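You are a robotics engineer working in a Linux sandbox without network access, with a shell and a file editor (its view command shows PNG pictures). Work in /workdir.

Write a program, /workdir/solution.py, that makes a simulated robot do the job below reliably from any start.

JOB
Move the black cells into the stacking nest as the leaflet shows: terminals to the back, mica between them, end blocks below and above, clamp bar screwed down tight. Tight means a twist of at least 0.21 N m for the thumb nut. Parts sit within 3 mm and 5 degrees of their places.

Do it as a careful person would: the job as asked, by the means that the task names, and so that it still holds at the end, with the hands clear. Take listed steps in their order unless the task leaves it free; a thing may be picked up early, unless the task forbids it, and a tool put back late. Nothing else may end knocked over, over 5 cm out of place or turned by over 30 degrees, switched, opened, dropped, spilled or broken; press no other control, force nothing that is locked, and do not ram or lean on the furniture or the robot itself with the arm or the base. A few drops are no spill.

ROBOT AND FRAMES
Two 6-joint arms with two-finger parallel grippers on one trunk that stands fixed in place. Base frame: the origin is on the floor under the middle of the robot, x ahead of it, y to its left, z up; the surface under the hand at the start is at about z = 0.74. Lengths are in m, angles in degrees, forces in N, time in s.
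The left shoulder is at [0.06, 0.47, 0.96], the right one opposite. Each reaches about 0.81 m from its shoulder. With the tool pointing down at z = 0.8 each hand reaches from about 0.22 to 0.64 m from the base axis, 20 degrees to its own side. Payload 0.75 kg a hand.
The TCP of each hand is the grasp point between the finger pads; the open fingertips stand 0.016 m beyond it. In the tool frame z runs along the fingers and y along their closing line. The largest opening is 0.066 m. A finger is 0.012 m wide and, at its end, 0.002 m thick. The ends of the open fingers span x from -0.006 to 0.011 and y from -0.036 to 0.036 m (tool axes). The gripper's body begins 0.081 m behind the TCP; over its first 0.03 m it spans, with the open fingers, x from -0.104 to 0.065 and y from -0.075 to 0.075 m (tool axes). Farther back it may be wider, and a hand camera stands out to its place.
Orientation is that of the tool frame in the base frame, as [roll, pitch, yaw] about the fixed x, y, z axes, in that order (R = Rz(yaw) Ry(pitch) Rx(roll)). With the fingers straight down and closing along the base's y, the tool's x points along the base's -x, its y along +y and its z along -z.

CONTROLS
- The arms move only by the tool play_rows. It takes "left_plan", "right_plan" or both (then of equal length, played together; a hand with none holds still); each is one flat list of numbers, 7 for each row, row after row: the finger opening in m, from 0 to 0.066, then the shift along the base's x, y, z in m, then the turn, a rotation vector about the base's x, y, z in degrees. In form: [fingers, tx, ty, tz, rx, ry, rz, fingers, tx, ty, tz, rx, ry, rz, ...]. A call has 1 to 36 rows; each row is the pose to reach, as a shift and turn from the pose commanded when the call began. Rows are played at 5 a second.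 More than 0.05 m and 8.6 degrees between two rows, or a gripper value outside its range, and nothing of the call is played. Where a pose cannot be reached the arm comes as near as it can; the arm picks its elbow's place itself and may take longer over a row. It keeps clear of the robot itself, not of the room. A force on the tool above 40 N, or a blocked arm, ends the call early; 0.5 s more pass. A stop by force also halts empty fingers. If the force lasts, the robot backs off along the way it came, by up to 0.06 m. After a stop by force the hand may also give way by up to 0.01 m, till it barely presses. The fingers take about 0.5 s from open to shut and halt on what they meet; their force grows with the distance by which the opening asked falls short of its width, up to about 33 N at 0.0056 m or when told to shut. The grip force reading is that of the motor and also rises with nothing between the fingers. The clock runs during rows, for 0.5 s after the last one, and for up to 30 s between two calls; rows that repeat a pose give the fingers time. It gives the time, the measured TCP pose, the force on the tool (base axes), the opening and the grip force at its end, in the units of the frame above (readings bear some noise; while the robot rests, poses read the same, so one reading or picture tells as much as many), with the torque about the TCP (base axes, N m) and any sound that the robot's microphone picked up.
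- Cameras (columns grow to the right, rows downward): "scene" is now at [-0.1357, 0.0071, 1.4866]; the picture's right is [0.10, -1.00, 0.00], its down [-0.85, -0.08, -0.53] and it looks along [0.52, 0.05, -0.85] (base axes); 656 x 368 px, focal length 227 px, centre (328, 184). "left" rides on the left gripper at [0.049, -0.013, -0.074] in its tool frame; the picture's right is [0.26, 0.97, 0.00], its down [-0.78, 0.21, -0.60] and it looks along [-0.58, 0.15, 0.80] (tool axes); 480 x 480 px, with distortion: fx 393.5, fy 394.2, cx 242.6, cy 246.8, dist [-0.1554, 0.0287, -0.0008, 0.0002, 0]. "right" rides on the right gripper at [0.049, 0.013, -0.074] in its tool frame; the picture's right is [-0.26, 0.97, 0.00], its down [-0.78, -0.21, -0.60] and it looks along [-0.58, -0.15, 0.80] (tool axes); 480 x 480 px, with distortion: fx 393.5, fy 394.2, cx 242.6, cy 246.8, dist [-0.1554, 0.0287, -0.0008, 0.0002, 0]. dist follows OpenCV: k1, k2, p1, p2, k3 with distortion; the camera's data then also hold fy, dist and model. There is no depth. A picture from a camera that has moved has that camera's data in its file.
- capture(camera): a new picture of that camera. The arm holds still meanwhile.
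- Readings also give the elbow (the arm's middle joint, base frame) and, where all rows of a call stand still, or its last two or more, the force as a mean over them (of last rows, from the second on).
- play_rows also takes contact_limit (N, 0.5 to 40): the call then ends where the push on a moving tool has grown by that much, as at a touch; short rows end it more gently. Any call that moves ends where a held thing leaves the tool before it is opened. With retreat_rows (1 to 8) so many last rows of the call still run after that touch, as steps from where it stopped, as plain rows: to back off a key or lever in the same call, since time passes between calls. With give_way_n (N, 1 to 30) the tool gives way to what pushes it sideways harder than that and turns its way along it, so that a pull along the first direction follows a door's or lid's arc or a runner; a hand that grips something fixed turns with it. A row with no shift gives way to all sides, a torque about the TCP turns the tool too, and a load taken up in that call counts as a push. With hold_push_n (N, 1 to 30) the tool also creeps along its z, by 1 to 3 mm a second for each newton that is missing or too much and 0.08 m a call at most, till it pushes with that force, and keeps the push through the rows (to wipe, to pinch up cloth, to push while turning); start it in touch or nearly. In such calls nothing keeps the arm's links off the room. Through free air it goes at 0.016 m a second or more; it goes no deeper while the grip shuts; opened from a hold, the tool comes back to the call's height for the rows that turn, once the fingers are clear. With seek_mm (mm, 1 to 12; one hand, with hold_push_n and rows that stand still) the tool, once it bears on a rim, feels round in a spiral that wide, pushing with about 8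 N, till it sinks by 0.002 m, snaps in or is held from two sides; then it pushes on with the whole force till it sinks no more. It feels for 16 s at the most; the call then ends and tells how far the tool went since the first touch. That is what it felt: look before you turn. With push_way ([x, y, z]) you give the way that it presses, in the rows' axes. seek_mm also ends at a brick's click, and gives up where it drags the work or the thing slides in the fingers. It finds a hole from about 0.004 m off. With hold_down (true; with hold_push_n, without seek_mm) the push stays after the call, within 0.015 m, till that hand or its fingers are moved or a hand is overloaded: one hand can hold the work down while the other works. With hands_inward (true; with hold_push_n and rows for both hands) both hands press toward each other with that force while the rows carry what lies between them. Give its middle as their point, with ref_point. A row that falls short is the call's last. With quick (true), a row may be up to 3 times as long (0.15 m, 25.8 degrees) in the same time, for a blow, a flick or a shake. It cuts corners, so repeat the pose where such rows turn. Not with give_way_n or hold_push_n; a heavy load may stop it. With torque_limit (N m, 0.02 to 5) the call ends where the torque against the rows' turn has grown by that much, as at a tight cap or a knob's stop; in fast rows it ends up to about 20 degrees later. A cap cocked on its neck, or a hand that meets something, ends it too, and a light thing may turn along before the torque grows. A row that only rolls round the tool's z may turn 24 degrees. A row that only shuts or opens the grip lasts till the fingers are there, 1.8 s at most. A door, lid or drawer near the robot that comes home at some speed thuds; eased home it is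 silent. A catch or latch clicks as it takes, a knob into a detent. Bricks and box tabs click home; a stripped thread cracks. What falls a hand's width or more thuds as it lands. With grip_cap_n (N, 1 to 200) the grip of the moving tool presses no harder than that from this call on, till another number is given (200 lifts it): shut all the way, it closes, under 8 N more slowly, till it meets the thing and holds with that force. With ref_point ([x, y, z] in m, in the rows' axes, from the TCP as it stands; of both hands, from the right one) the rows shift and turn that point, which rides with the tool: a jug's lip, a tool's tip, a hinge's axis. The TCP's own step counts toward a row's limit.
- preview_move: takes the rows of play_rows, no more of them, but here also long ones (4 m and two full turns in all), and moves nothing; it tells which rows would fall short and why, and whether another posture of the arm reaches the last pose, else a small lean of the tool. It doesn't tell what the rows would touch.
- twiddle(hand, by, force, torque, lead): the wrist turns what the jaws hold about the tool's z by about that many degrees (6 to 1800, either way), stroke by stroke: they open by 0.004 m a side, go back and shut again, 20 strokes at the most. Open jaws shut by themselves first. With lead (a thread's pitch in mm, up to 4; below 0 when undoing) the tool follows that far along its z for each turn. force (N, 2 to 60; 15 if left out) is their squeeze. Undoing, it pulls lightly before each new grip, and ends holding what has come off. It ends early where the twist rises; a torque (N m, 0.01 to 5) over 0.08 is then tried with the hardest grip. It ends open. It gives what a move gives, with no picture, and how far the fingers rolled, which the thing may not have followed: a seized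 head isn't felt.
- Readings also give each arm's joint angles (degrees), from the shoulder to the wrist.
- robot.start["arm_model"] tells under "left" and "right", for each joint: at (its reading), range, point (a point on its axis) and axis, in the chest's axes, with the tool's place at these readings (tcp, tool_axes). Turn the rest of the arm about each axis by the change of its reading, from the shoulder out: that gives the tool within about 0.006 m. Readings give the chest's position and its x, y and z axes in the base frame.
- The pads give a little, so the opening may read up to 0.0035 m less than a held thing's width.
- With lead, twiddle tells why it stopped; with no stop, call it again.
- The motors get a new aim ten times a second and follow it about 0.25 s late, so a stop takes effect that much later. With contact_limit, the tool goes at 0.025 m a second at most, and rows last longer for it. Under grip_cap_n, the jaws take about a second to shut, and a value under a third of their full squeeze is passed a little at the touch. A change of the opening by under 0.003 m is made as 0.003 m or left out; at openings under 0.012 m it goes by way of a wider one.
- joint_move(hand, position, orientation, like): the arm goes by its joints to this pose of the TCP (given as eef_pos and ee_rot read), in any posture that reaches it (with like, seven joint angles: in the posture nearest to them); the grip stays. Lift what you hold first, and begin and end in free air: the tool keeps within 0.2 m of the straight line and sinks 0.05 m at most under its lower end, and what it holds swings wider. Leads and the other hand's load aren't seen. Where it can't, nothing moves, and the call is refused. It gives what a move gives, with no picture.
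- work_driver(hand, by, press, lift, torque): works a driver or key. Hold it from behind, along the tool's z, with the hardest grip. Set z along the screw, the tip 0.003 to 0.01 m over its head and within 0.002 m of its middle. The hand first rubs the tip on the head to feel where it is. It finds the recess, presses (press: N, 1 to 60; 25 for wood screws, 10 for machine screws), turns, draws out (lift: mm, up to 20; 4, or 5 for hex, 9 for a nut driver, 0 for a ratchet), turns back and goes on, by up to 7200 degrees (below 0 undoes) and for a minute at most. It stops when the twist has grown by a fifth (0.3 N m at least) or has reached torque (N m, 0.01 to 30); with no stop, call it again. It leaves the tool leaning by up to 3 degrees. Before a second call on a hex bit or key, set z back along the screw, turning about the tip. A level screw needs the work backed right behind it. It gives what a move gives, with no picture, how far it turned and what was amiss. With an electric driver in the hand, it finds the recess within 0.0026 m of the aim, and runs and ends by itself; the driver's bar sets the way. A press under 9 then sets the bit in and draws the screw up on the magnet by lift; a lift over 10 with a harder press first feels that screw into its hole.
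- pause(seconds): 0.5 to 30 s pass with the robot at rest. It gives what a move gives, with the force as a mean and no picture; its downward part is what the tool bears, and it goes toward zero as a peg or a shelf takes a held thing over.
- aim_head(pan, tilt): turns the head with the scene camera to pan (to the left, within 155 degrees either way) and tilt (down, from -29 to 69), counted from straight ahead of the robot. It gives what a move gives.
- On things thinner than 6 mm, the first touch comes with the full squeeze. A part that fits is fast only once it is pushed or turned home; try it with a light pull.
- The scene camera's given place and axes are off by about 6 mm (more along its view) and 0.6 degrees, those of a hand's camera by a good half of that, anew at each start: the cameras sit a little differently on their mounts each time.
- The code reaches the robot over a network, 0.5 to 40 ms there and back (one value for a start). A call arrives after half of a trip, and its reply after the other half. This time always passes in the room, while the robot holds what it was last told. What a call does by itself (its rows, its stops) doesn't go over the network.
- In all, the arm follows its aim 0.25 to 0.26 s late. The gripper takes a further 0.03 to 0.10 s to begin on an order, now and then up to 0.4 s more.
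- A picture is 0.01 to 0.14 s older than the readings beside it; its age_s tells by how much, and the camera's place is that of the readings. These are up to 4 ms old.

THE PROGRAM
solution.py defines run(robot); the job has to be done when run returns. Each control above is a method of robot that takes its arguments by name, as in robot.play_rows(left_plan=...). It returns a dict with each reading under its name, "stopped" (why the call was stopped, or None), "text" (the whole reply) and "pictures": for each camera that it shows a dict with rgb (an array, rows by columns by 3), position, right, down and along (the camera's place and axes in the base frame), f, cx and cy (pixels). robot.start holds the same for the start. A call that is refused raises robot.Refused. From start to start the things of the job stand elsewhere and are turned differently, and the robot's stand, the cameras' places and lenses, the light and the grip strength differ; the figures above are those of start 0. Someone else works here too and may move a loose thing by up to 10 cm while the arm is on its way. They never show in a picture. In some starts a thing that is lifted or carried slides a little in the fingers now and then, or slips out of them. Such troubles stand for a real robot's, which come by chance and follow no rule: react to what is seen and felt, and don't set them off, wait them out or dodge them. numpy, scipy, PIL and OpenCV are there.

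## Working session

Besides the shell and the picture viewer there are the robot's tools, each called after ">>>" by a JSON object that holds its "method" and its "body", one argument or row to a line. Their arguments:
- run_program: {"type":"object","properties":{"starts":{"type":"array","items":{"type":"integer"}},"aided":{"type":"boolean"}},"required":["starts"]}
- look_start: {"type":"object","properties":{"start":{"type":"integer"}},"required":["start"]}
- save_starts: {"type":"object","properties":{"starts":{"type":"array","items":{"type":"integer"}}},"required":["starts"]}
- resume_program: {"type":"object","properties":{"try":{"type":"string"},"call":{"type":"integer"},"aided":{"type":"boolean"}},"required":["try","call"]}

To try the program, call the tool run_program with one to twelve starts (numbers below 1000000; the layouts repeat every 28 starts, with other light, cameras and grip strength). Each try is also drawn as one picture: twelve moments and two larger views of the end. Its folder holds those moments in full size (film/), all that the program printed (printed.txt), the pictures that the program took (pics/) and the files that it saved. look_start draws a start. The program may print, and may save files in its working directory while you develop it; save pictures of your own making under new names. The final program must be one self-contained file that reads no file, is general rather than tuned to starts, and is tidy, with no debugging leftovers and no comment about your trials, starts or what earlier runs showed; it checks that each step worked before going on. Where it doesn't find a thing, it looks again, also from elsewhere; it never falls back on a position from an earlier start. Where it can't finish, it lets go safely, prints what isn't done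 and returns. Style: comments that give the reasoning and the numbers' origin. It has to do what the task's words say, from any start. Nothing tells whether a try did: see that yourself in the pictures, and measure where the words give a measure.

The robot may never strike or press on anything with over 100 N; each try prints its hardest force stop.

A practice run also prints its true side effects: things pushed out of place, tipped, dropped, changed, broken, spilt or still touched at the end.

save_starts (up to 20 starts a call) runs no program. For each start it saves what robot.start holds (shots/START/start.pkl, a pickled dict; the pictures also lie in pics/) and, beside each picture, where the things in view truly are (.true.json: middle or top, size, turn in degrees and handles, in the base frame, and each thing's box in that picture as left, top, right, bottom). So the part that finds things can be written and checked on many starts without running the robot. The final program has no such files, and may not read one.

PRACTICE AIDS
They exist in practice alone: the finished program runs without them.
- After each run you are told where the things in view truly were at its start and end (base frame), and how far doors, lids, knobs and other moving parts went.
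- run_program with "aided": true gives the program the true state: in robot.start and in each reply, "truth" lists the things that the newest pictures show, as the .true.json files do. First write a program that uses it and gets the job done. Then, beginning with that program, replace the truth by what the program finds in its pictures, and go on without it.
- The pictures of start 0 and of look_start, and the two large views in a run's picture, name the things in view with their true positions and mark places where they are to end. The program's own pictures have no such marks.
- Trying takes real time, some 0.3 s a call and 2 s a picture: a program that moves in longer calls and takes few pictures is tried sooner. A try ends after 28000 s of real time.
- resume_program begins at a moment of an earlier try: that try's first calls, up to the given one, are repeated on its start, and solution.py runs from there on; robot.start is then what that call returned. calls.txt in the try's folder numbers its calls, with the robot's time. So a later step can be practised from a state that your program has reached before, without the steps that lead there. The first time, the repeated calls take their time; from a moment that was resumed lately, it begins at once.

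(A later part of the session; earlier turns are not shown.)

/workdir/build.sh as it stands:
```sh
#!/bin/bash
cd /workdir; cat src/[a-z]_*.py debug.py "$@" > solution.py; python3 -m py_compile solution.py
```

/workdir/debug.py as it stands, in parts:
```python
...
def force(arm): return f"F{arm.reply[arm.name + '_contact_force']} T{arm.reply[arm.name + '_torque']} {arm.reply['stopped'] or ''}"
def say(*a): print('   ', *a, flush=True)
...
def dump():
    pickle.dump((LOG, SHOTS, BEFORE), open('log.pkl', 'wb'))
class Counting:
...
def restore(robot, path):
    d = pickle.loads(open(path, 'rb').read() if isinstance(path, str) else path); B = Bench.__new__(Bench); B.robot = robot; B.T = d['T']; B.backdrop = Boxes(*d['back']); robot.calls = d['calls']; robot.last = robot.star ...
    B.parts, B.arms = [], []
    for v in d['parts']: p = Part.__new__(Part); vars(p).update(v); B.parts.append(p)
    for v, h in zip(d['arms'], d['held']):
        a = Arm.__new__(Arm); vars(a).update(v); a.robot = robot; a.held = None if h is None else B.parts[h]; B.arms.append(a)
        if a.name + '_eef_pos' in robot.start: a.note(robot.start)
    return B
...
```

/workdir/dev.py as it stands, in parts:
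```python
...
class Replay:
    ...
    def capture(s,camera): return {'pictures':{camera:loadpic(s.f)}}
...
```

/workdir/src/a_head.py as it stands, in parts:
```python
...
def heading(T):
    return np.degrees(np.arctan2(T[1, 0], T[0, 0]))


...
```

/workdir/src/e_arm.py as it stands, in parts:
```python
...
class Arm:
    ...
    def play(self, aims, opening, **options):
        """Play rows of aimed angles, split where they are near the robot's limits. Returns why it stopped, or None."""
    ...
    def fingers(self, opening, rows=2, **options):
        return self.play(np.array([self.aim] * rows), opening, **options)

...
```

>>> {"method": "resume_program", "body": {
  "try": "013_start0",
  "call": 96,
  "aided": true
}}

```text
start 0: the program ran to its end; ended at 647 s after 234 calls; force stops 0; side effects: none; picture: runs/014_start0/film.png
truly, at the start (base frame, m): end block middle [0.334, -0.156, 0.756], turned -92.0 degrees; black cell middle [0.385, 0.257, 0.763], turned -90.0 degrees; mica strip middle [0.333, -0.331, 0.751], turned -85.0 degrees; black cell middle [0.471, 0.257, 0.763], turned 90.0 degrees; mica strip middle [0.425, -0.16, 0.751], turned -91.0 degrees; black cell middle [0.565, 0.257, 0.763], turned -90.0 degrees; mica strip middle [0.425, -0.335, 0.751], turned -90.0 degrees; black cell middle [0.385, 0.43, 0.763], turned -90.0 degrees; mica strip middle [0.5, -0.162, 0.751], turned -91.0 degrees; black cell middle [0.475, 0.43, 0.763], turned -90.0 degrees; mica strip middle [0.509, -0.343, 0.751], turned -88.0 degrees; black cell middle [0.561, 0.43, 0.763], turned 90.0 degrees; end block middle [0.604, -0.168, 0.756], turned -92.0 degrees; clamp bar middle [0.373, 0.05, 0.746], turned -90.0 degrees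; thumb nut middle [0.305, 0.25, 0.749], turned -75.0 degrees; thumb nut middle [0.318, 0.052, 0.749], turned -41.0 degrees
truly, at the end (base frame, m): end block middle [0.334, -0.156, 0.756], turned -92.0 degrees; black cell middle [0.385, 0.257, 0.763], turned -90.0 degrees; mica strip middle [0.333, -0.331, 0.751], turned -85.0 degrees; black cell middle [0.471, 0.257, 0.763], turned 90.0 degrees; mica strip middle [0.425, -0.16, 0.751], turned -91.0 degrees; black cell middle [0.565, 0.257, 0.763], turned -90.0 degrees; mica strip middle [0.425, -0.335, 0.751], turned -90.0 degrees; black cell middle [0.385, 0.43, 0.763], turned -90.0 degrees; mica strip middle [0.5, -0.162, 0.751], turned -91.0 degrees; black cell middle [0.475, 0.43, 0.763], turned -90.0 degrees; mica strip middle [0.509, -0.343, 0.751], turned -88.0 degrees; black cell middle [0.561, 0.43, 0.763], turned 90.0 degrees; end block middle [0.604, -0.168, 0.756], turned -92.0 degrees; clamp bar middle [0.48, 0.051, 0.891], turned 89.0 degrees; thumb nut middle [0.48, 0.147, 0.906], turned -175.0 degrees; thumb nut middle [0.48, -0.047, 0.906], turned 43.0 degrees
297 left fix 336/385 d=[ 0.  -0.1 -0.1 -0.  -0.  -0. ] | 45/52 d=[-0.1  0.1 -0.8  0.1 -0.2 -0. ]
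    10 NUT [-0.1, 96.9, 167.2, 0.1, -1.2, -0.1] [([0.48, 0.147, 0.907], 45.0, 0)] 599.6
    start [ 0.1  0.1  2.   0.2 -0.1 -0.1]
    shut 0.0281 F[4.4, -2.5, -0.4] T[0.02, 0.12, -0.04] 
    turned [-0.2  1.2  1.9 -0.3  0.3  0.4] F[7.4, -4.7, 2.1] T[0.14, 0.29, 0.02]  0.0281
    open F[6.1, -4.3, -0.1] T[0.07, 0.06, 0.02]  [-0.3  1.   1.  -0.4  0.4  0.2]
  look34 c302 left fix 327/383 d=[-0.1  0.   0.3  0.   0.  -0.1] | 52/56 d=[ 0.1 -0.1 -0.5  0.1 -0.3 -0. ]
    11 NUT [-0.1, 96.9, 166.7, 0.2, -1.5, -0.1] [([0.48, 0.147, 0.906], -134.0, 0)] 615.0
    start [ 0.4 -0.2 -0.3  0.   0.2 -0.1]
    shut 0.0281 F[-1.4, 1.0, 4.2] T[0.14, 0.15, 0.0] 
    turned [  1.5   7.   -0.6   0.    0.4 140.9] F[0.5, -0.5, 1.1] T[0.06, 0.06, -0.28] stopped in row 8 (left hand): the torque grew by the amount asked; the commanded pose is now the measured one 0.0281
    open F[0.9, -0.1, 0.3] T[0.07, 0.01, 0.02]  [  1.5   7.   -0.6   0.1   0.3 142.7]
  look35 c311 left fix 329/390 d=[ 0.   0.1 -0.  -0.   0.   0. ] | 48/53 d=[ 0.1  0.  -0.1  0.  -0.1 -0. ]
    12 NUT [0.0, 96.9, 166.6, 0.2, -1.5, -0.1] [([0.48, 0.147, 0.906], -172.0, 0)] 626.1
    start [-0.5  1.4  0.2 -0.1  0.3  0.1]
    shut 0.0287 F[3.4, -2.1, 0.3] T[0.03, 0.12, 0.01] 
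    turned [  0.6  10.7   0.5   0.4  -0.5 169.5] F[-0.5, 0.2, 2.4] T[-0.01, 0.0, -0.26] stopped in row 4 (left hand): the torque grew by the amount asked; the commanded pose is now the measured one 0.0281
    open F[-0.8, -1.1, 0.1] T[0.09, 0.01, -0.01]  [  0.6  10.8   0.5   0.4  -0.4 170.8]
  look36 c320 left fix 327/386 d=[-0.1 -0.1 -0.   0.   0.  -0. ] | 47/53 d=[ 0.   0.  -0.1  0.  -0.  -0.1]
    13 NUT [0.0, 96.9, 166.6, 0.2, -1.6, -0.2] [([0.48, 0.147, 0.906], -174.0, 0)] 635.7
    start [ 0.4  0.1 -0.4  0.1 -0.1  0.1]
    shut 0.0287 F[-4.7, 3.3, -0.8] T[-0.09, -0.26, -0.01] 
    turned [  0.5   8.5  -0.8   0.4   0.1 168. ] F[0.0, 0.7, 1.0] T[-0.06, -0.12, -0.25] stopped in row 4 (left hand): the torque grew by the amount asked; the commanded pose is now the measured one 0.0281
    open F[-0.1, -0.6, 1.2] T[0.03, 0.0, 0.0]  [  0.5   8.5  -0.8   0.5   0.2 169.9]
  look37 c329 left fix 326/388 d=[ 0.1 -0.1 -0.3 -0.  -0.   0. ] | 51/58 d=[-0.  -0.1  0.1  0.1 -0.1 -0.1]
    14 NUT [0.0, 96.8, 166.7, 0.3, -1.7, -0.3] [([0.48, 0.147, 0.906], -175.0, 0)] 645.3
CHECKPOINT tight call 329 t=645.3,400.8 cpu=18
CHECKPOINT end call 330 t=647.3,400.8 cpu=18
```

```bash
cd /workdir; grep -v "^  look" runs/014_start0/printed.txt | cut -c1-210 | head -130
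```

```text
    start [ 0.4  0.6  1.9  0.2 -0.3  0.2]
    shut 0.0283 F[4.6, 2.9, -0.6] T[-0.01, 0.03, 0.05] 
    turned [ 1.8 -1.2  2.9  0.2 -0.   0.4] F[-2.4, -6.0, -0.4] T[-0.05, 0.07, 0.09]  0.0281
    open F[-4.0, -5.5, -0.6] T[0.07, -0.09, 0.08]  [ 0.5 -0.7  1.6  0.4  0.1 -0.1]
    0 NUT [-0.3, -96.6, 173.3, -1.0, -0.2, -0.0] [([0.48, -0.047, 0.913], -66.0, 0)] 159.7
    start [ 0.6 -0.3  1.6  0.3  0.1  0.1]
    shut 0.0287 F[-4.8, -4.6, 1.6] T[-0.05, 0.01, -0.01] 
    turned [ 1.1 -0.6  3.   0.4 -0.2 -0.2] F[-4.3, -6.6, 1.8] T[0.09, 0.01, 0.11]  0.0285
    open F[-5.1, -6.2, -1.0] T[0.11, -0.05, 0.03]  [-0.6 -0.6  1.3 -0.   0.  -0.3]
    1 NUT [-0.1, -96.6, 172.9, -0.9, -0.2, -0.0] [([0.48, -0.047, 0.913], 163.0, 0)] 173.4
    start [-0.4  0.2  1.2  0.2  0.2  0. ]
    shut 0.0287 F[2.0, 1.7, 3.1] T[-0.21, 0.18, 0.11] 
    turned [ 1.7 -0.7  2.4  0.2 -0.1 -0.4] F[-4.4, -6.9, 0.4] T[0.16, -0.02, 0.1]  0.0287
    open F[-5.5, -6.0, -1.1] T[0.03, -0.05, 0.09]  [ 1.2 -0.4  0.2  0.2  0.1 -0.4]
    2 NUT [-0.2, -96.5, 172.3, -0.8, -0.1, -0.0] [([0.48, -0.047, 0.912], 31.0, 0)] 187.2
    start [-0.2 -0.2  1.3 -0.1  0.1  0. ]
    shut 0.0281 F[-5.6, -4.6, -0.2] T[0.0, -0.03, -0.03] 
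    turned [ 1.1 -0.6  2.6  0.1 -0.1  0.4] F[-3.3, -6.2, 0.3] T[-0.08, -0.06, 0.06]  0.0281
    open F[-3.0, -4.9, -0.7] T[0.04, -0.08, 0.03]  [ 0.3 -0.1 -0.2  0.2  0.1 -0.1]
    3 NUT [-0.2, -96.5, 171.7, -0.7, -0.2, -0.0] [([0.48, -0.047, 0.912], -100.0, 0)] 200.1
    start [ 0.2  0.7  1.7  0.1  0.2 -0.1]
    shut 0.0289 F[-3.3, -3.3, 3.1] T[-0.06, -0.06, -0.05] 
    turned [ 2.1 -1.1  2.9  0.2 -0.1 -0.2] F[-4.1, -7.5, -0.2] T[0.15, -0.16, 0.09]  0.0289
    open F[-1.3, -2.9, 0.5] T[-0.08, 0.03, 0.02]  [ 0.8  0.2  1.8  0.4  0.  -0.3]
    4 NUT [-0.1, -96.4, 171.3, -0.6, -0.2, 0.0] [([0.48, -0.047, 0.911], 129.0, 0)] 215.7
    start [ 0.1 -0.1  0.3  0.2 -0.2 -0.1]
    shut 0.0283 F[-6.5, -4.1, 0.4] T[0.08, -0.18, -0.11] 
    turned [ 1.3 -1.   1.7  0.2 -0.1  0.6] F[-4.3, -6.1, 0.8] T[-0.07, 0.02, 0.11]  0.0283
    open F[-4.5, -6.6, -1.9] T[0.07, -0.1, 0.05]  [ 0.6 -1.1 -1.2  0.1  0.1 -0.4]
    5 NUT [-0.2, -96.5, 171.1, -0.5, -0.2, 0.0] [([0.48, -0.047, 0.911], -4.0, 0)] 228.6
    start [-0.4  0.2  1.4 -0.2 -0.3 -0.3]
    shut 0.0285 F[-6.4, -4.8, -0.4] T[0.07, -0.01, -0.07] 
    turned [ 1.3 -0.6  2.2  0.2 -0.1  0.1] F[-3.5, -5.4, 0.5] T[-0.06, -0.06, 0.11]  0.0281
    open F[-3.4, -6.5, -1.2] T[0.06, -0.11, 0.05]  [ 0.4 -0.9  0.5  0.2  0.2 -0.4]
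    6 NUT [-0.2, -96.4, 170.6, -0.6, -0.2, 0.1] [([0.48, -0.047, 0.91], -133.0, 0)] 241.4
    start [ 0.3 -0.5  0.1 -0.   0.2  0.2]
    shut 0.0289 F[-0.6, -1.7, 3.7] T[-0.06, 0.03, 0.08] 
    turned [ 1.5 -0.9  1.8  0.1 -0.1  0.3] F[-3.8, -5.9, 0.2] T[-0.04, -0.04, 0.08]  0.0289
    open F[-2.6, -3.8, -0.2] T[-0.04, -0.02, -0.02]  [ 0.9 -0.5 -0.3  0.1  0.1 -0.2]
    7 NUT [-0.2, -96.4, 170.0, -0.5, -0.1, 0.0] [([0.48, -0.047, 0.91], 96.0, 0)] 256.2
    start [ 0.5 -1.1  0.7 -0.2 -0.3  0.2]
    shut 0.0281 F[8.3, 6.3, -0.4] T[-0.02, 0.09, 0.09] 
    turned [ 0.8 -0.7  1.6  0.  -0.1  0.2] F[-2.1, -4.4, 1.3] T[0.09, 0.12, 0.11]  0.0281
    open F[-5.0, -6.2, -0.3] T[0.04, -0.09, 0.04]  [ 0.2 -0.6 -0.6  0.2  0.1 -0.2]
    8 NUT [-0.2, -96.4, 169.5, -0.5, -0.1, 0.1] [([0.48, -0.047, 0.909], -36.0, 0)] 271.9
    start [ 0.2 -0.1  0.1  0.   0.3  0.1]
    shut 0.0287 F[-1.0, -1.3, 2.4] T[-0.08, 0.05, 0.04] 
    turned [ 1.8 -0.9  1.6  0.2 -0.2  0.1] F[-3.2, -5.7, 2.4] T[0.12, -0.13, 0.11]  0.0287
    open F[-0.5, -2.8, 0.6] T[0.03, -0.05, 0.02]  [ 0.4  0.1 -0.5  0.1 -0.2  0.1]
    9 NUT [-0.1, -96.4, 169.1, -0.6, 0.0, 0.1] [([0.48, -0.047, 0.909], -167.0, 0)] 287.0
    start [-0.5  0.2  0.  -0.2  0.1 -0.2]
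    shut 0.0287 F[-3.7, -3.6, 0.0] T[-0.06, -0.01, -0.05] 
    turned [ 1.4 -0.9  1.   0.1 -0.3  0.1] F[-4.4, -7.6, 0.0] T[0.07, -0.05, 0.07]  0.0287
    open F[-3.6, -4.5, -0.7] T[0.03, -0.07, 0.03]  [ 0.7 -0.4 -0.9  0.1  0.   0.1]
    10 NUT [-0.2, -96.3, 168.6, -0.5, -0.2, 0.1] [([0.48, -0.047, 0.909], 61.0, 0)] 300.3
    start [ 0.7 -0.1  1.5  0.2 -0.2 -0.1]
    shut 0.0281 F[-6.4, -4.6, 0.5] T[0.03, -0.08, -0.08] 
    turned [ 1.2 -0.6  3.   0.2 -0.   0.4] F[-4.1, -7.0, 1.6] T[-0.05, -0.1, 0.13]  0.0281
    open F[-1.9, -3.0, 0.5] T[0.01, 0.06, -0.07]  [-0.3  0.7  1.7  0.5 -0.1 -0.1]
    11 NUT [-0.2, -96.4, 168.2, -0.5, -0.2, 0.1] [([0.48, -0.047, 0.908], -70.0, 0)] 313.1
    start [-0.2 -0.1  2.   0.2  0.1  0.1]
    shut 0.0289 F[-6.2, -4.2, 0.1] T[-0.06, 0.03, -0.04] 
    turned [ 1.5 -0.9  2.7  0.3 -0.1 -0.3] F[-4.1, -6.0, 1.1] T[0.18, -0.06, 0.09]  0.0289
    open F[-4.8, -6.8, -2.1] T[0.06, -0.05, 0.03]  [ 1.  -1.1 -0.5 -0.1  0.1 -0.3]
    12 NUT [-0.1, -96.4, 167.8, -0.6, -0.3, 0.1] [([0.48, -0.047, 0.908], 159.0, 0)] 326.9
    start [-0.3  0.5  1.5  0.  -0.3 -0.2]
    shut 0.0283 F[-1.1, -1.2, 4.0] T[-0.13, 0.09, 0.11] 
    turned [ 1.8 -1.   3.   0.1 -0.2 -0.1] F[-4.9, -7.8, 1.8] T[0.08, -0.02, 0.11]  0.0283
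    open F[-0.9, 0.7, 0.5] T[-0.11, 0.06, -0.04]  [ 0.5  0.3  1.6  0.2 -0.1 -0.2]
    13 NUT [-0.2, -96.3, 167.3, -0.6, -0.1, 0.1] [([0.48, -0.047, 0.907], 27.0, 0)] 339.8
    start [-0.1  0.5 -0.2 -0.2  0.1 -0. ]
    shut 0.0283 F[-6.8, -4.6, -0.4] T[0.1, -0.13, -0.1] 
    turned [ 2.  -1.2  1.2  0.2 -0.3  0.4] F[-3.3, -6.0, 0.6] T[-0.07, -0.08, 0.06]  0.0283
    open F[-4.1, -7.0, -0.8] T[0.07, -0.08, 0.08]  [ 0.2 -0.7 -0.6  0.2  0.  -0.1]
    14 NUT [-0.3, -96.3, 166.8, -0.5, 0.0, 0.1] [([0.48, -0.047, 0.907], -104.0, 0)] 352.6
    start [-0.1  0.5 -0.7  0.   0.1 -0.3]
    shut 0.0289 F[-1.4, -0.1, 1.9] T[-0.01, -0.03, 0.01] 
    turned [ 2.4 -1.3  0.7  0.4 -0.3 -0.3] F[-4.6, -7.9, 1.5] T[0.22, 0.05, 0.08]  0.0289
    open F[-2.4, -2.9, -0.1] T[0.06, -0.02, 0.03]  [-1.2  2.1 -1.7  0.4  0.1 -0. ]
    15 NUT [-0.2, -96.4, 166.2, -0.5, -0.1, 0.1] [([0.48, -0.047, 0.906], 125.0, 0)] 368.4
    start [-0.4  0.1  1.  -0.3 -0.3 -0.4]
    shut 0.0281 F[-7.0, -4.0, 0.3] T[0.04, -0.36, -0.07] 
    turned [ 1.9 -3.4  2.  -1.   0.1 46.4] F[1.0, -0.1, 5.3] T[-0.07, 0.05, -0.14] stopped in row 15 (right hand): the torque grew by the amount asked; the commanded pose is now the measured one 0.0283
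    open F[1.9, 1.2, 0.6] T[-0.01, 0.0, 0.0]  [ 1.7 -2.2  1.  -1.3 -0.1 47.7]
    16 NUT [-0.2, -96.4, 166.1, -0.5, -0.1, 0.1] [([0.48, -0.047, 0.906], 43.0, 0)] 379.4
    start [ 0.4 -0.6  1.8 -0.1 -0.3  0.2]
    shut 0.0287 F[-6.0, -4.6, 0.6] T[0.03, -0.01, -0.03] 
    turned [  3.5  -8.2   1.6  -0.6  -0.2 110.7] F[-3.4, -1.4, -2.9] T[-0.01, -0.16, -0.3] stopped in row 6 (right hand): the torque grew by the amount asked; the commanded pose is now the measured one 0.0281
    open F[-5.4, -4.0, -0.6] T[0.01, -0.1, -0.08]  [  3.3  -7.5   3.5  -1.1  -0.5 112.2]
    17 NUT [-0.2, -96.3, 166.1, -0.5, -0.1, 0.1] [([0.48, -0.047, 0.906], 43.0, 0)] 387.6
    start [-0.5  0.6  0.8  0.2 -0.1 -0.2]
    shut 0.0287 F[-5.5, -3.7, 0.6] T[-0.03, 0.04, -0.03] 
    turned [  4.8  -5.8   0.5  -0.    0.  128.9] F[-5.5, -1.4, -2.9] T[0.02, -0.2, -0.3] stopped in row 3 (right hand): the torque grew by the amount asked; the commanded pose is now the measured one 0.0289
    open F[-0.3, -0.3, -0.6] T[0.01, 0.01, 0.01]  [  4.3  -5.3   2.9  -0.3  -0.8 130.4]
    18 NUT [-0.2, -96.3, 166.0, -0.4, -0.2, 0.2] [([0.48, -0.047, 0.906], 43.0, 0)] 393.3
CHECKPOINT tight call 215 t=136.8,393.3 cpu=11
    start [ 1.1 -0.4  0.3  0.  -0.2  0.1]
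    shut 0.0289 F[-6.1, 4.4, 0.6] T[-0.11, -0.25, -0.03] 
    turned [-0.2  1.9 -0.5 -0.2  0.5  0.2] F[-1.9, 1.3, -3.7] T[-0.04, -0.01, 0.02]  0.0289
    open F[3.5, -3.3, -0.8] T[0.08, 0.12, 0.01]  [ 0.2  1.4 -0.1 -0.3  0.2  0.1]
    0 NUT [-0.1, 97.0, 173.5, 0.2, -0.0, -0.1] [([0.48, 0.147, 0.913], 32.0, 0)] 427.3
    start [ 0.3 -0.6  0.2  0.2 -0.2 -0.1]
    shut 0.0289 F[6.0, -4.8, -0.1] T[0.13, 0.29, -0.01] 
    turned [-0.2  1.4 -0.5  0.   0.6  0.3] F[-1.3, 2.2, 0.2] T[-0.08, -0.31, 0.05]  0.0289
    open F[-0.8, 1.2, -0.4] T[-0.04, 0.04, 0.02]  [ 0.2  1.   0.5 -0.1  0.5  0.1]
    1 NUT [-0.0, 97.0, 173.0, 0.1, -0.1, -0.1] [([0.48, 0.147, 0.912], -147.0, 0)] 442.9
    start [0.6 0.3 0.1 0.1 0.2 0.1]
    shut 0.0289 F[5.8, -4.0, 0.0] T[0.01, 0.08, 0.0] 
    turned [-0.3  1.1 -0.4 -0.4  0.4 -0. ] F[4.2, -2.6, 0.7] T[0.0, 0.19, 0.0]  0.0287
    open F[3.2, -3.3, -0.4] T[0.02, 0.06, 0.03]  [-1.   0.2 -0.3 -0.4  0.4 -0.2]
    2 NUT [-0.1, 97.0, 172.1, 0.1, -0.2, -0.0] [([0.48, 0.147, 0.912], 34.0, 0)] 459.3
    start [-0.5 -0.2  0.7 -0.2 -0.3  0.1]
    shut 0.0287 F[0.8, -2.1, 7.7] T[0.08, 0.03, 0.0] 
    turned [-0.2  1.2 -0.  -0.2  0.4  0.2] F[3.6, -2.6, -1.7] T[0.06, 0.05, 0.02]  0.0287
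    open F[5.4, -4.3, -0.1] T[0.07, 0.11, 0.04]  [-0.6 -0.  -0.2 -0.3  0.3 -0.1]
    3 NUT [-0.1, 97.0, 171.5, 0.0, -0.4, 0.0] [([0.48, 0.147, 0.911], -145.0, 0)] 475.8
    start [-0.1  0.4  1.5  0.2 -0.  -0. ]
    shut 0.0287 F[3.9, -3.4, -0.7] T[0.09, 0.21, -0.03] 
    turned [-0.   0.5  1.3 -0.3  0.4  0.3] F[4.7, -4.0, 1.8] T[0.05, 0.38, 0.06]  0.0287
    open F[4.2, -1.9, -1.3] T[0.02, 0.05, 0.01]  [-0.2 -0.   1.5 -0.3  0.3  0.1]
    4 NUT [0.0, 97.0, 171.0, -0.0, -0.4, 0.0] [([0.48, 0.147, 0.91], 36.0, 0)] 491.3
    start [-0.4  0.2 -1.8 -0.   0.3  0.1]
    shut 0.0287 F[0.4, -0.7, 6.0] T[0.08, 0.22, 0.06] 
    turned [-0.1  0.8 -2.5 -0.2  0.4  0.3] F[3.0, -3.1, -1.8] T[0.06, 0.15, 0.07]  0.0287
    open F[5.8, -4.1, 0.7] T[0.03, 0.09, -0.01]  [-0.6 -0.2 -2.5 -0.2  0.3  0.1]
    5 NUT [0.1, 97.0, 170.3, -0.1, -0.2, 0.1] [([0.48, 0.147, 0.91], -143.0, 0)] 508.7
    start [-0.4  0.2 -1.1  0.2  0.1  0.2]
    shut 0.0285 F[-0.4, 0.0, 5.5] T[0.06, 0.03, -0.01] 
    turned [-0.5  1.1 -1.7 -0.2  0.6  0.2] F[2.7, -3.0, -2.2] T[-0.01, 0.22, 0.01]  0.0285
    open F[4.4, -4.0, -0.5] T[0.07, 0.11, 0.03]  [-0.4  1.  -1.5 -0.2  0.5 -0.1]
```

View /workdir/runs/014_start0/film.png

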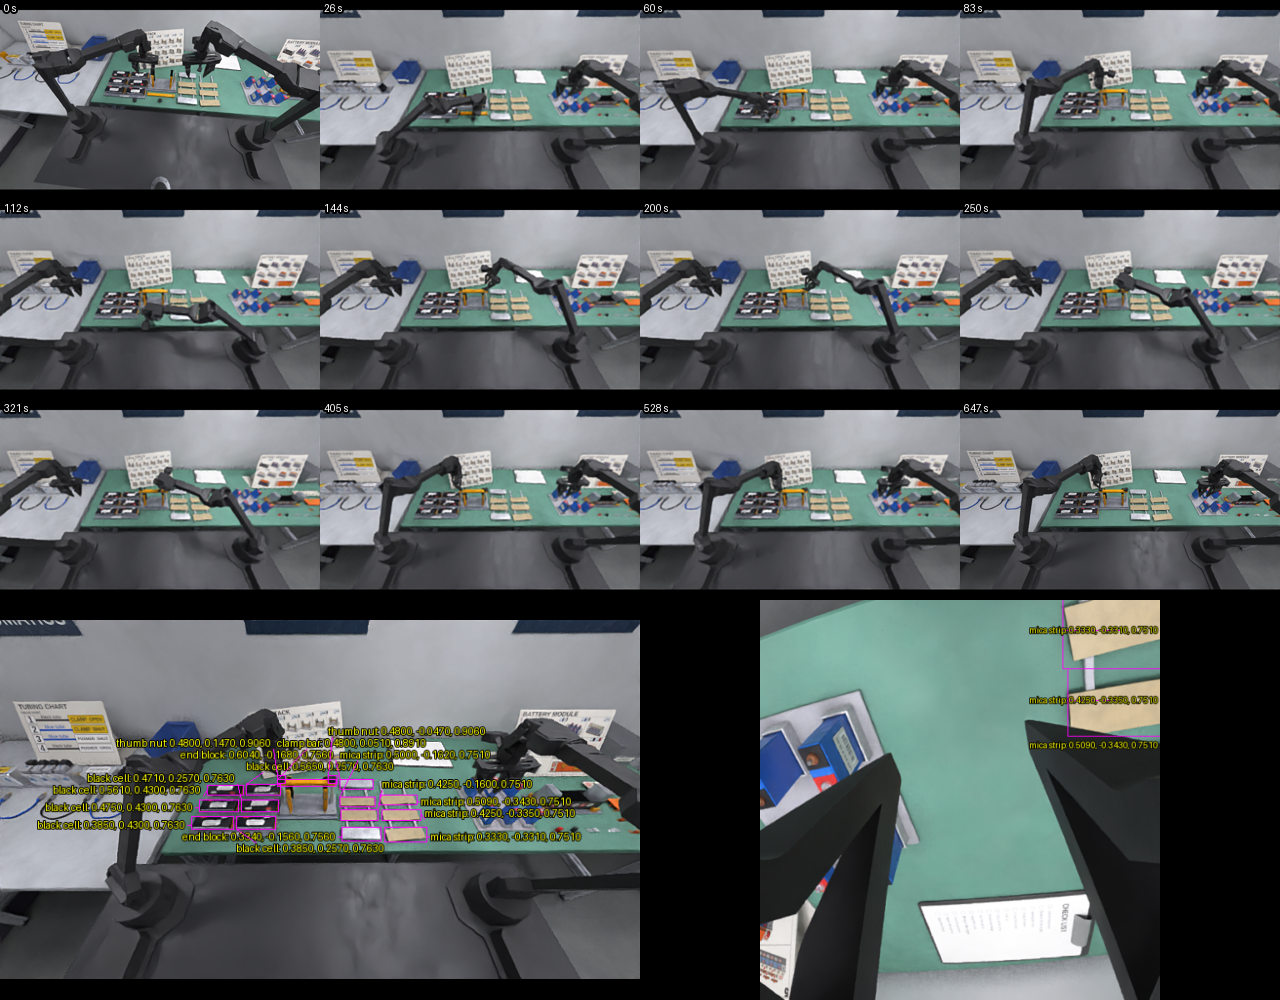

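```bash
cd /workdir; cat > ex9.py <<'E'
def tn(robot, B, nut):
    TT = robot.last['truth']; TT = TT['things'] if isinstance(TT, dict) else TT
    return [(t['centre'], t['yaw'], t['tilt']) for t in TT if t['name'] == 'thumb nut' and abs(t['centre'][1] - nut.T[1, 3]) < 0.03]
def run(robot):
  robot = Counting(robot)
  try:
    B = restore(robot, '/workdir/runs/014_start0/ck329.pkl')
    nut = max([p for p in B.parts if p.kind == 'nut'], key=lambda p: p.T[1, 3]); arm = B.arms[0]
    arm.aim = arm.aim; h0 = heading(arm.tool)
    def step(d, pic):
        arm.play(np.array([arm.aim + (0, 0, 0, 0, 0, d)] * 3), 0.0)
        r = arm.reply; t = ''
        if pic: robot.capture(camera='left'); t = tn(robot, B, nut)
        say(f'aim {arm.aim[5]:.1f} q {arm.q[5]:.1f} lag {arm.aim[5]-arm.q[5]:.2f}', force(arm), arm.opening, t, [l for l in r['text'].split('\n') if 'sound' in l or 'heard' in l or 'mean' in l])
    arm.fingers(0.0, 3, grip_cap_n=200)
    say('back')
    for i in range(16): step(-1.5 if i < 8 else -5, i % 2)
    arm.fingers(0.042, 3); say(force(arm)); arm.fingers(0.0, 3)
    say('on')
    for i in range(50): step(3 if i < 10 or i > 40 else 1.5, i % 2)
    arm.fingers(0.042, 3); say(force(arm)); arm.fingers(0.0, 3)
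    say('back')
    for i in range(14): step(-1.5, i % 2)
    arm.fingers(0.042, 3)
  finally: dump()
E
./build.sh ex9.py
```

```text
(no output)
```

>>> {"method": "resume_program", "body": {
  "try": "014_start0",
  "call": 329,
  "aided": true
}}

```text
start 0: the program ran to its end; ended at 747 s after 126 calls; force stops 0; side effects: none; picture: runs/015_start0/film.png
truly, at the start (base frame, m): end block middle [0.334, -0.156, 0.756], turned -92.0 degrees; black cell middle [0.385, 0.257, 0.763], turned -90.0 degrees; mica strip middle [0.333, -0.331, 0.751], turned -85.0 degrees; black cell middle [0.471, 0.257, 0.763], turned 90.0 degrees; mica strip middle [0.425, -0.16, 0.751], turned -91.0 degrees; black cell middle [0.565, 0.257, 0.763], turned -90.0 degrees; mica strip middle [0.425, -0.335, 0.751], turned -90.0 degrees; black cell middle [0.385, 0.43, 0.763], turned -90.0 degrees; mica strip middle [0.5, -0.162, 0.751], turned -91.0 degrees; black cell middle [0.475, 0.43, 0.763], turned -90.0 degrees; mica strip middle [0.509, -0.343, 0.751], turned -88.0 degrees; black cell middle [0.561, 0.43, 0.763], turned 90.0 degrees; end block middle [0.604, -0.168, 0.756], turned -92.0 degrees; clamp bar middle [0.373, 0.05, 0.746], turned -90.0 degrees; thumb nut middle [0.305, 0.25, 0.749], turned -75.0 degrees; thumb nut middle [0.318, 0.052, 0.749], turned -41.0 degrees
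truly, at the end (base frame, m): end block middle [0.334, -0.156, 0.756], turned -92.0 degrees; black cell middle [0.385, 0.257, 0.763], turned -90.0 degrees; mica strip middle [0.333, -0.331, 0.751], turned -85.0 degrees; black cell middle [0.471, 0.257, 0.763], turned 90.0 degrees; mica strip middle [0.425, -0.16, 0.751], turned -91.0 degrees; black cell middle [0.565, 0.257, 0.763], turned -90.0 degrees; mica strip middle [0.425, -0.335, 0.751], turned -90.0 degrees; black cell middle [0.385, 0.43, 0.763], turned -90.0 degrees; mica strip middle [0.5, -0.162, 0.751], turned -91.0 degrees; black cell middle [0.475, 0.43, 0.763], turned -90.0 degrees; mica strip middle [0.509, -0.343, 0.751], turned -88.0 degrees; black cell middle [0.561, 0.43, 0.763], turned 90.0 degrees; end block middle [0.604, -0.168, 0.756], turned -92.0 degrees; clamp bar middle [0.48, 0.051, 0.891], turned 89.0 degrees; thumb nut middle [0.48, 0.147, 0.906], turned -179.0 degrees; thumb nut middle [0.48, -0.047, 0.906], turned 43.0 degrees
-5.64 F[5.3, -3.5, 0.0] T[0.19, 0.06, -0.19]  0.0287  ['left_mean force: [4.03, -3.12, -0.18]', 'right_mean force: [0.16, 0.28, 0.0]']
    aim -79.3 q -73.9 lag -5.40 F[4.9, -4.2, -0.2] T[0.08, 0.0, -0.17]  0.0285 [([0.48, 0.147, 0.906], 179.0, 0)] ['left_mean force: [2.82, -2.87, -0.1]', 'right_mean force: [0.08, 0.14, -0.14]']
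    aim -80.8 q -75.0 lag -5.75 F[4.2, -3.7, 0.7] T[0.05, -0.02, -0.17]  0.0283  ['left_mean force: [4.03, -3.8, -0.13]', 'right_mean force: [-0.06, 0.09, 0.1]']
    aim -82.3 q -76.9 lag -5.36 F[3.9, -2.9, -0.2] T[0.1, 0.01, -0.13]  0.0283 [([0.48, 0.147, 0.906], 179.0, 0)] ['left_mean force: [3.47, -3.7, 0.02]', 'right_mean force: [0.49, -0.33, 0.02]']
    aim -83.8 q -78.7 lag -5.11 F[1.2, -1.5, 0.0] T[0.05, -0.12, -0.08]  0.0281  ['left_mean force: [1.93, -3.02, -0.14]', 'right_mean force: [0.13, -0.26, -0.35]']
    aim -85.3 q -79.7 lag -5.52 F[2.7, -2.3, -1.7] T[0.07, -0.1, -0.19]  0.0279 [([0.48, 0.147, 0.906], 179.0, 0)] ['left_mean force: [1.11, -1.97, -0.16]', 'right_mean force: [-0.05, -0.22, 0.23]']
    aim -86.8 q -81.1 lag -5.71 F[0.1, -2.3, 0.2] T[-0.03, -0.13, -0.21]  0.0279  ['left_mean force: [1.53, -1.44, -0.19]', 'right_mean force: [0.12, -0.36, 0.02]']
    aim -88.3 q -81.9 lag -6.32 F[2.7, -3.5, 0.5] T[0.02, -0.07, -0.22]  0.0279 [([0.48, 0.147, 0.906], 179.0, 0)] ['left_mean force: [3.73, -3.68, -0.21]', 'right_mean force: [-0.22, 0.14, 0.36]']
    aim -89.8 q -83.3 lag -6.51 F[2.9, -2.3, -0.3] T[-0.04, -0.07, -0.3]  0.0279  ['left_mean force: [1.91, -1.68, -0.26]', 'right_mean force: [0.08, -0.18, -0.12]']
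    aim -91.3 q -84.6 lag -6.66 F[3.9, -4.0, 0.5] T[-0.04, -0.07, -0.3]  0.0279 [([0.48, 0.147, 0.906], 180.0, 0)] ['left_mean force: [3.71, -3.46, -0.16]', 'right_mean force: [0.11, 0.11, 0.29]']
    aim -92.8 q -85.9 lag -6.84 F[3.8, -4.0, 0.2] T[-0.04, -0.08, -0.34]  0.0279  ['left_mean force: [3.77, -3.61, -0.16]', 'right_mean force: [0.19, 0.04, -0.01]']
    aim -94.3 q -87.2 lag -7.04 F[0.8, -1.2, 0.1] T[-0.06, -0.13, -0.41]  0.0279 [([0.48, 0.147, 0.906], -179.0, 0)] ['left_mean force: [1.08, -2.04, 0.08]', 'right_mean force: [0.11, -0.1, 0.13]']
    aim -95.8 q -88.7 lag -7.08 F[2.5, -1.8, 0.2] T[-0.07, 0.0, -0.37]  0.0279  ['left_mean force: [1.57, -1.37, 0.37]', 'right_mean force: [-0.08, -0.25, -0.15]']
    aim -97.3 q -90.3 lag -6.93 F[2.5, -1.5, 0.4] T[0.05, 0.06, -0.4]  0.0279 [([0.48, 0.147, 0.906], -179.0, 0)] ['left_mean force: [2.2, -2.23, 0.11]', 'right_mean force: [0.16, -0.15, 0.12]']
```

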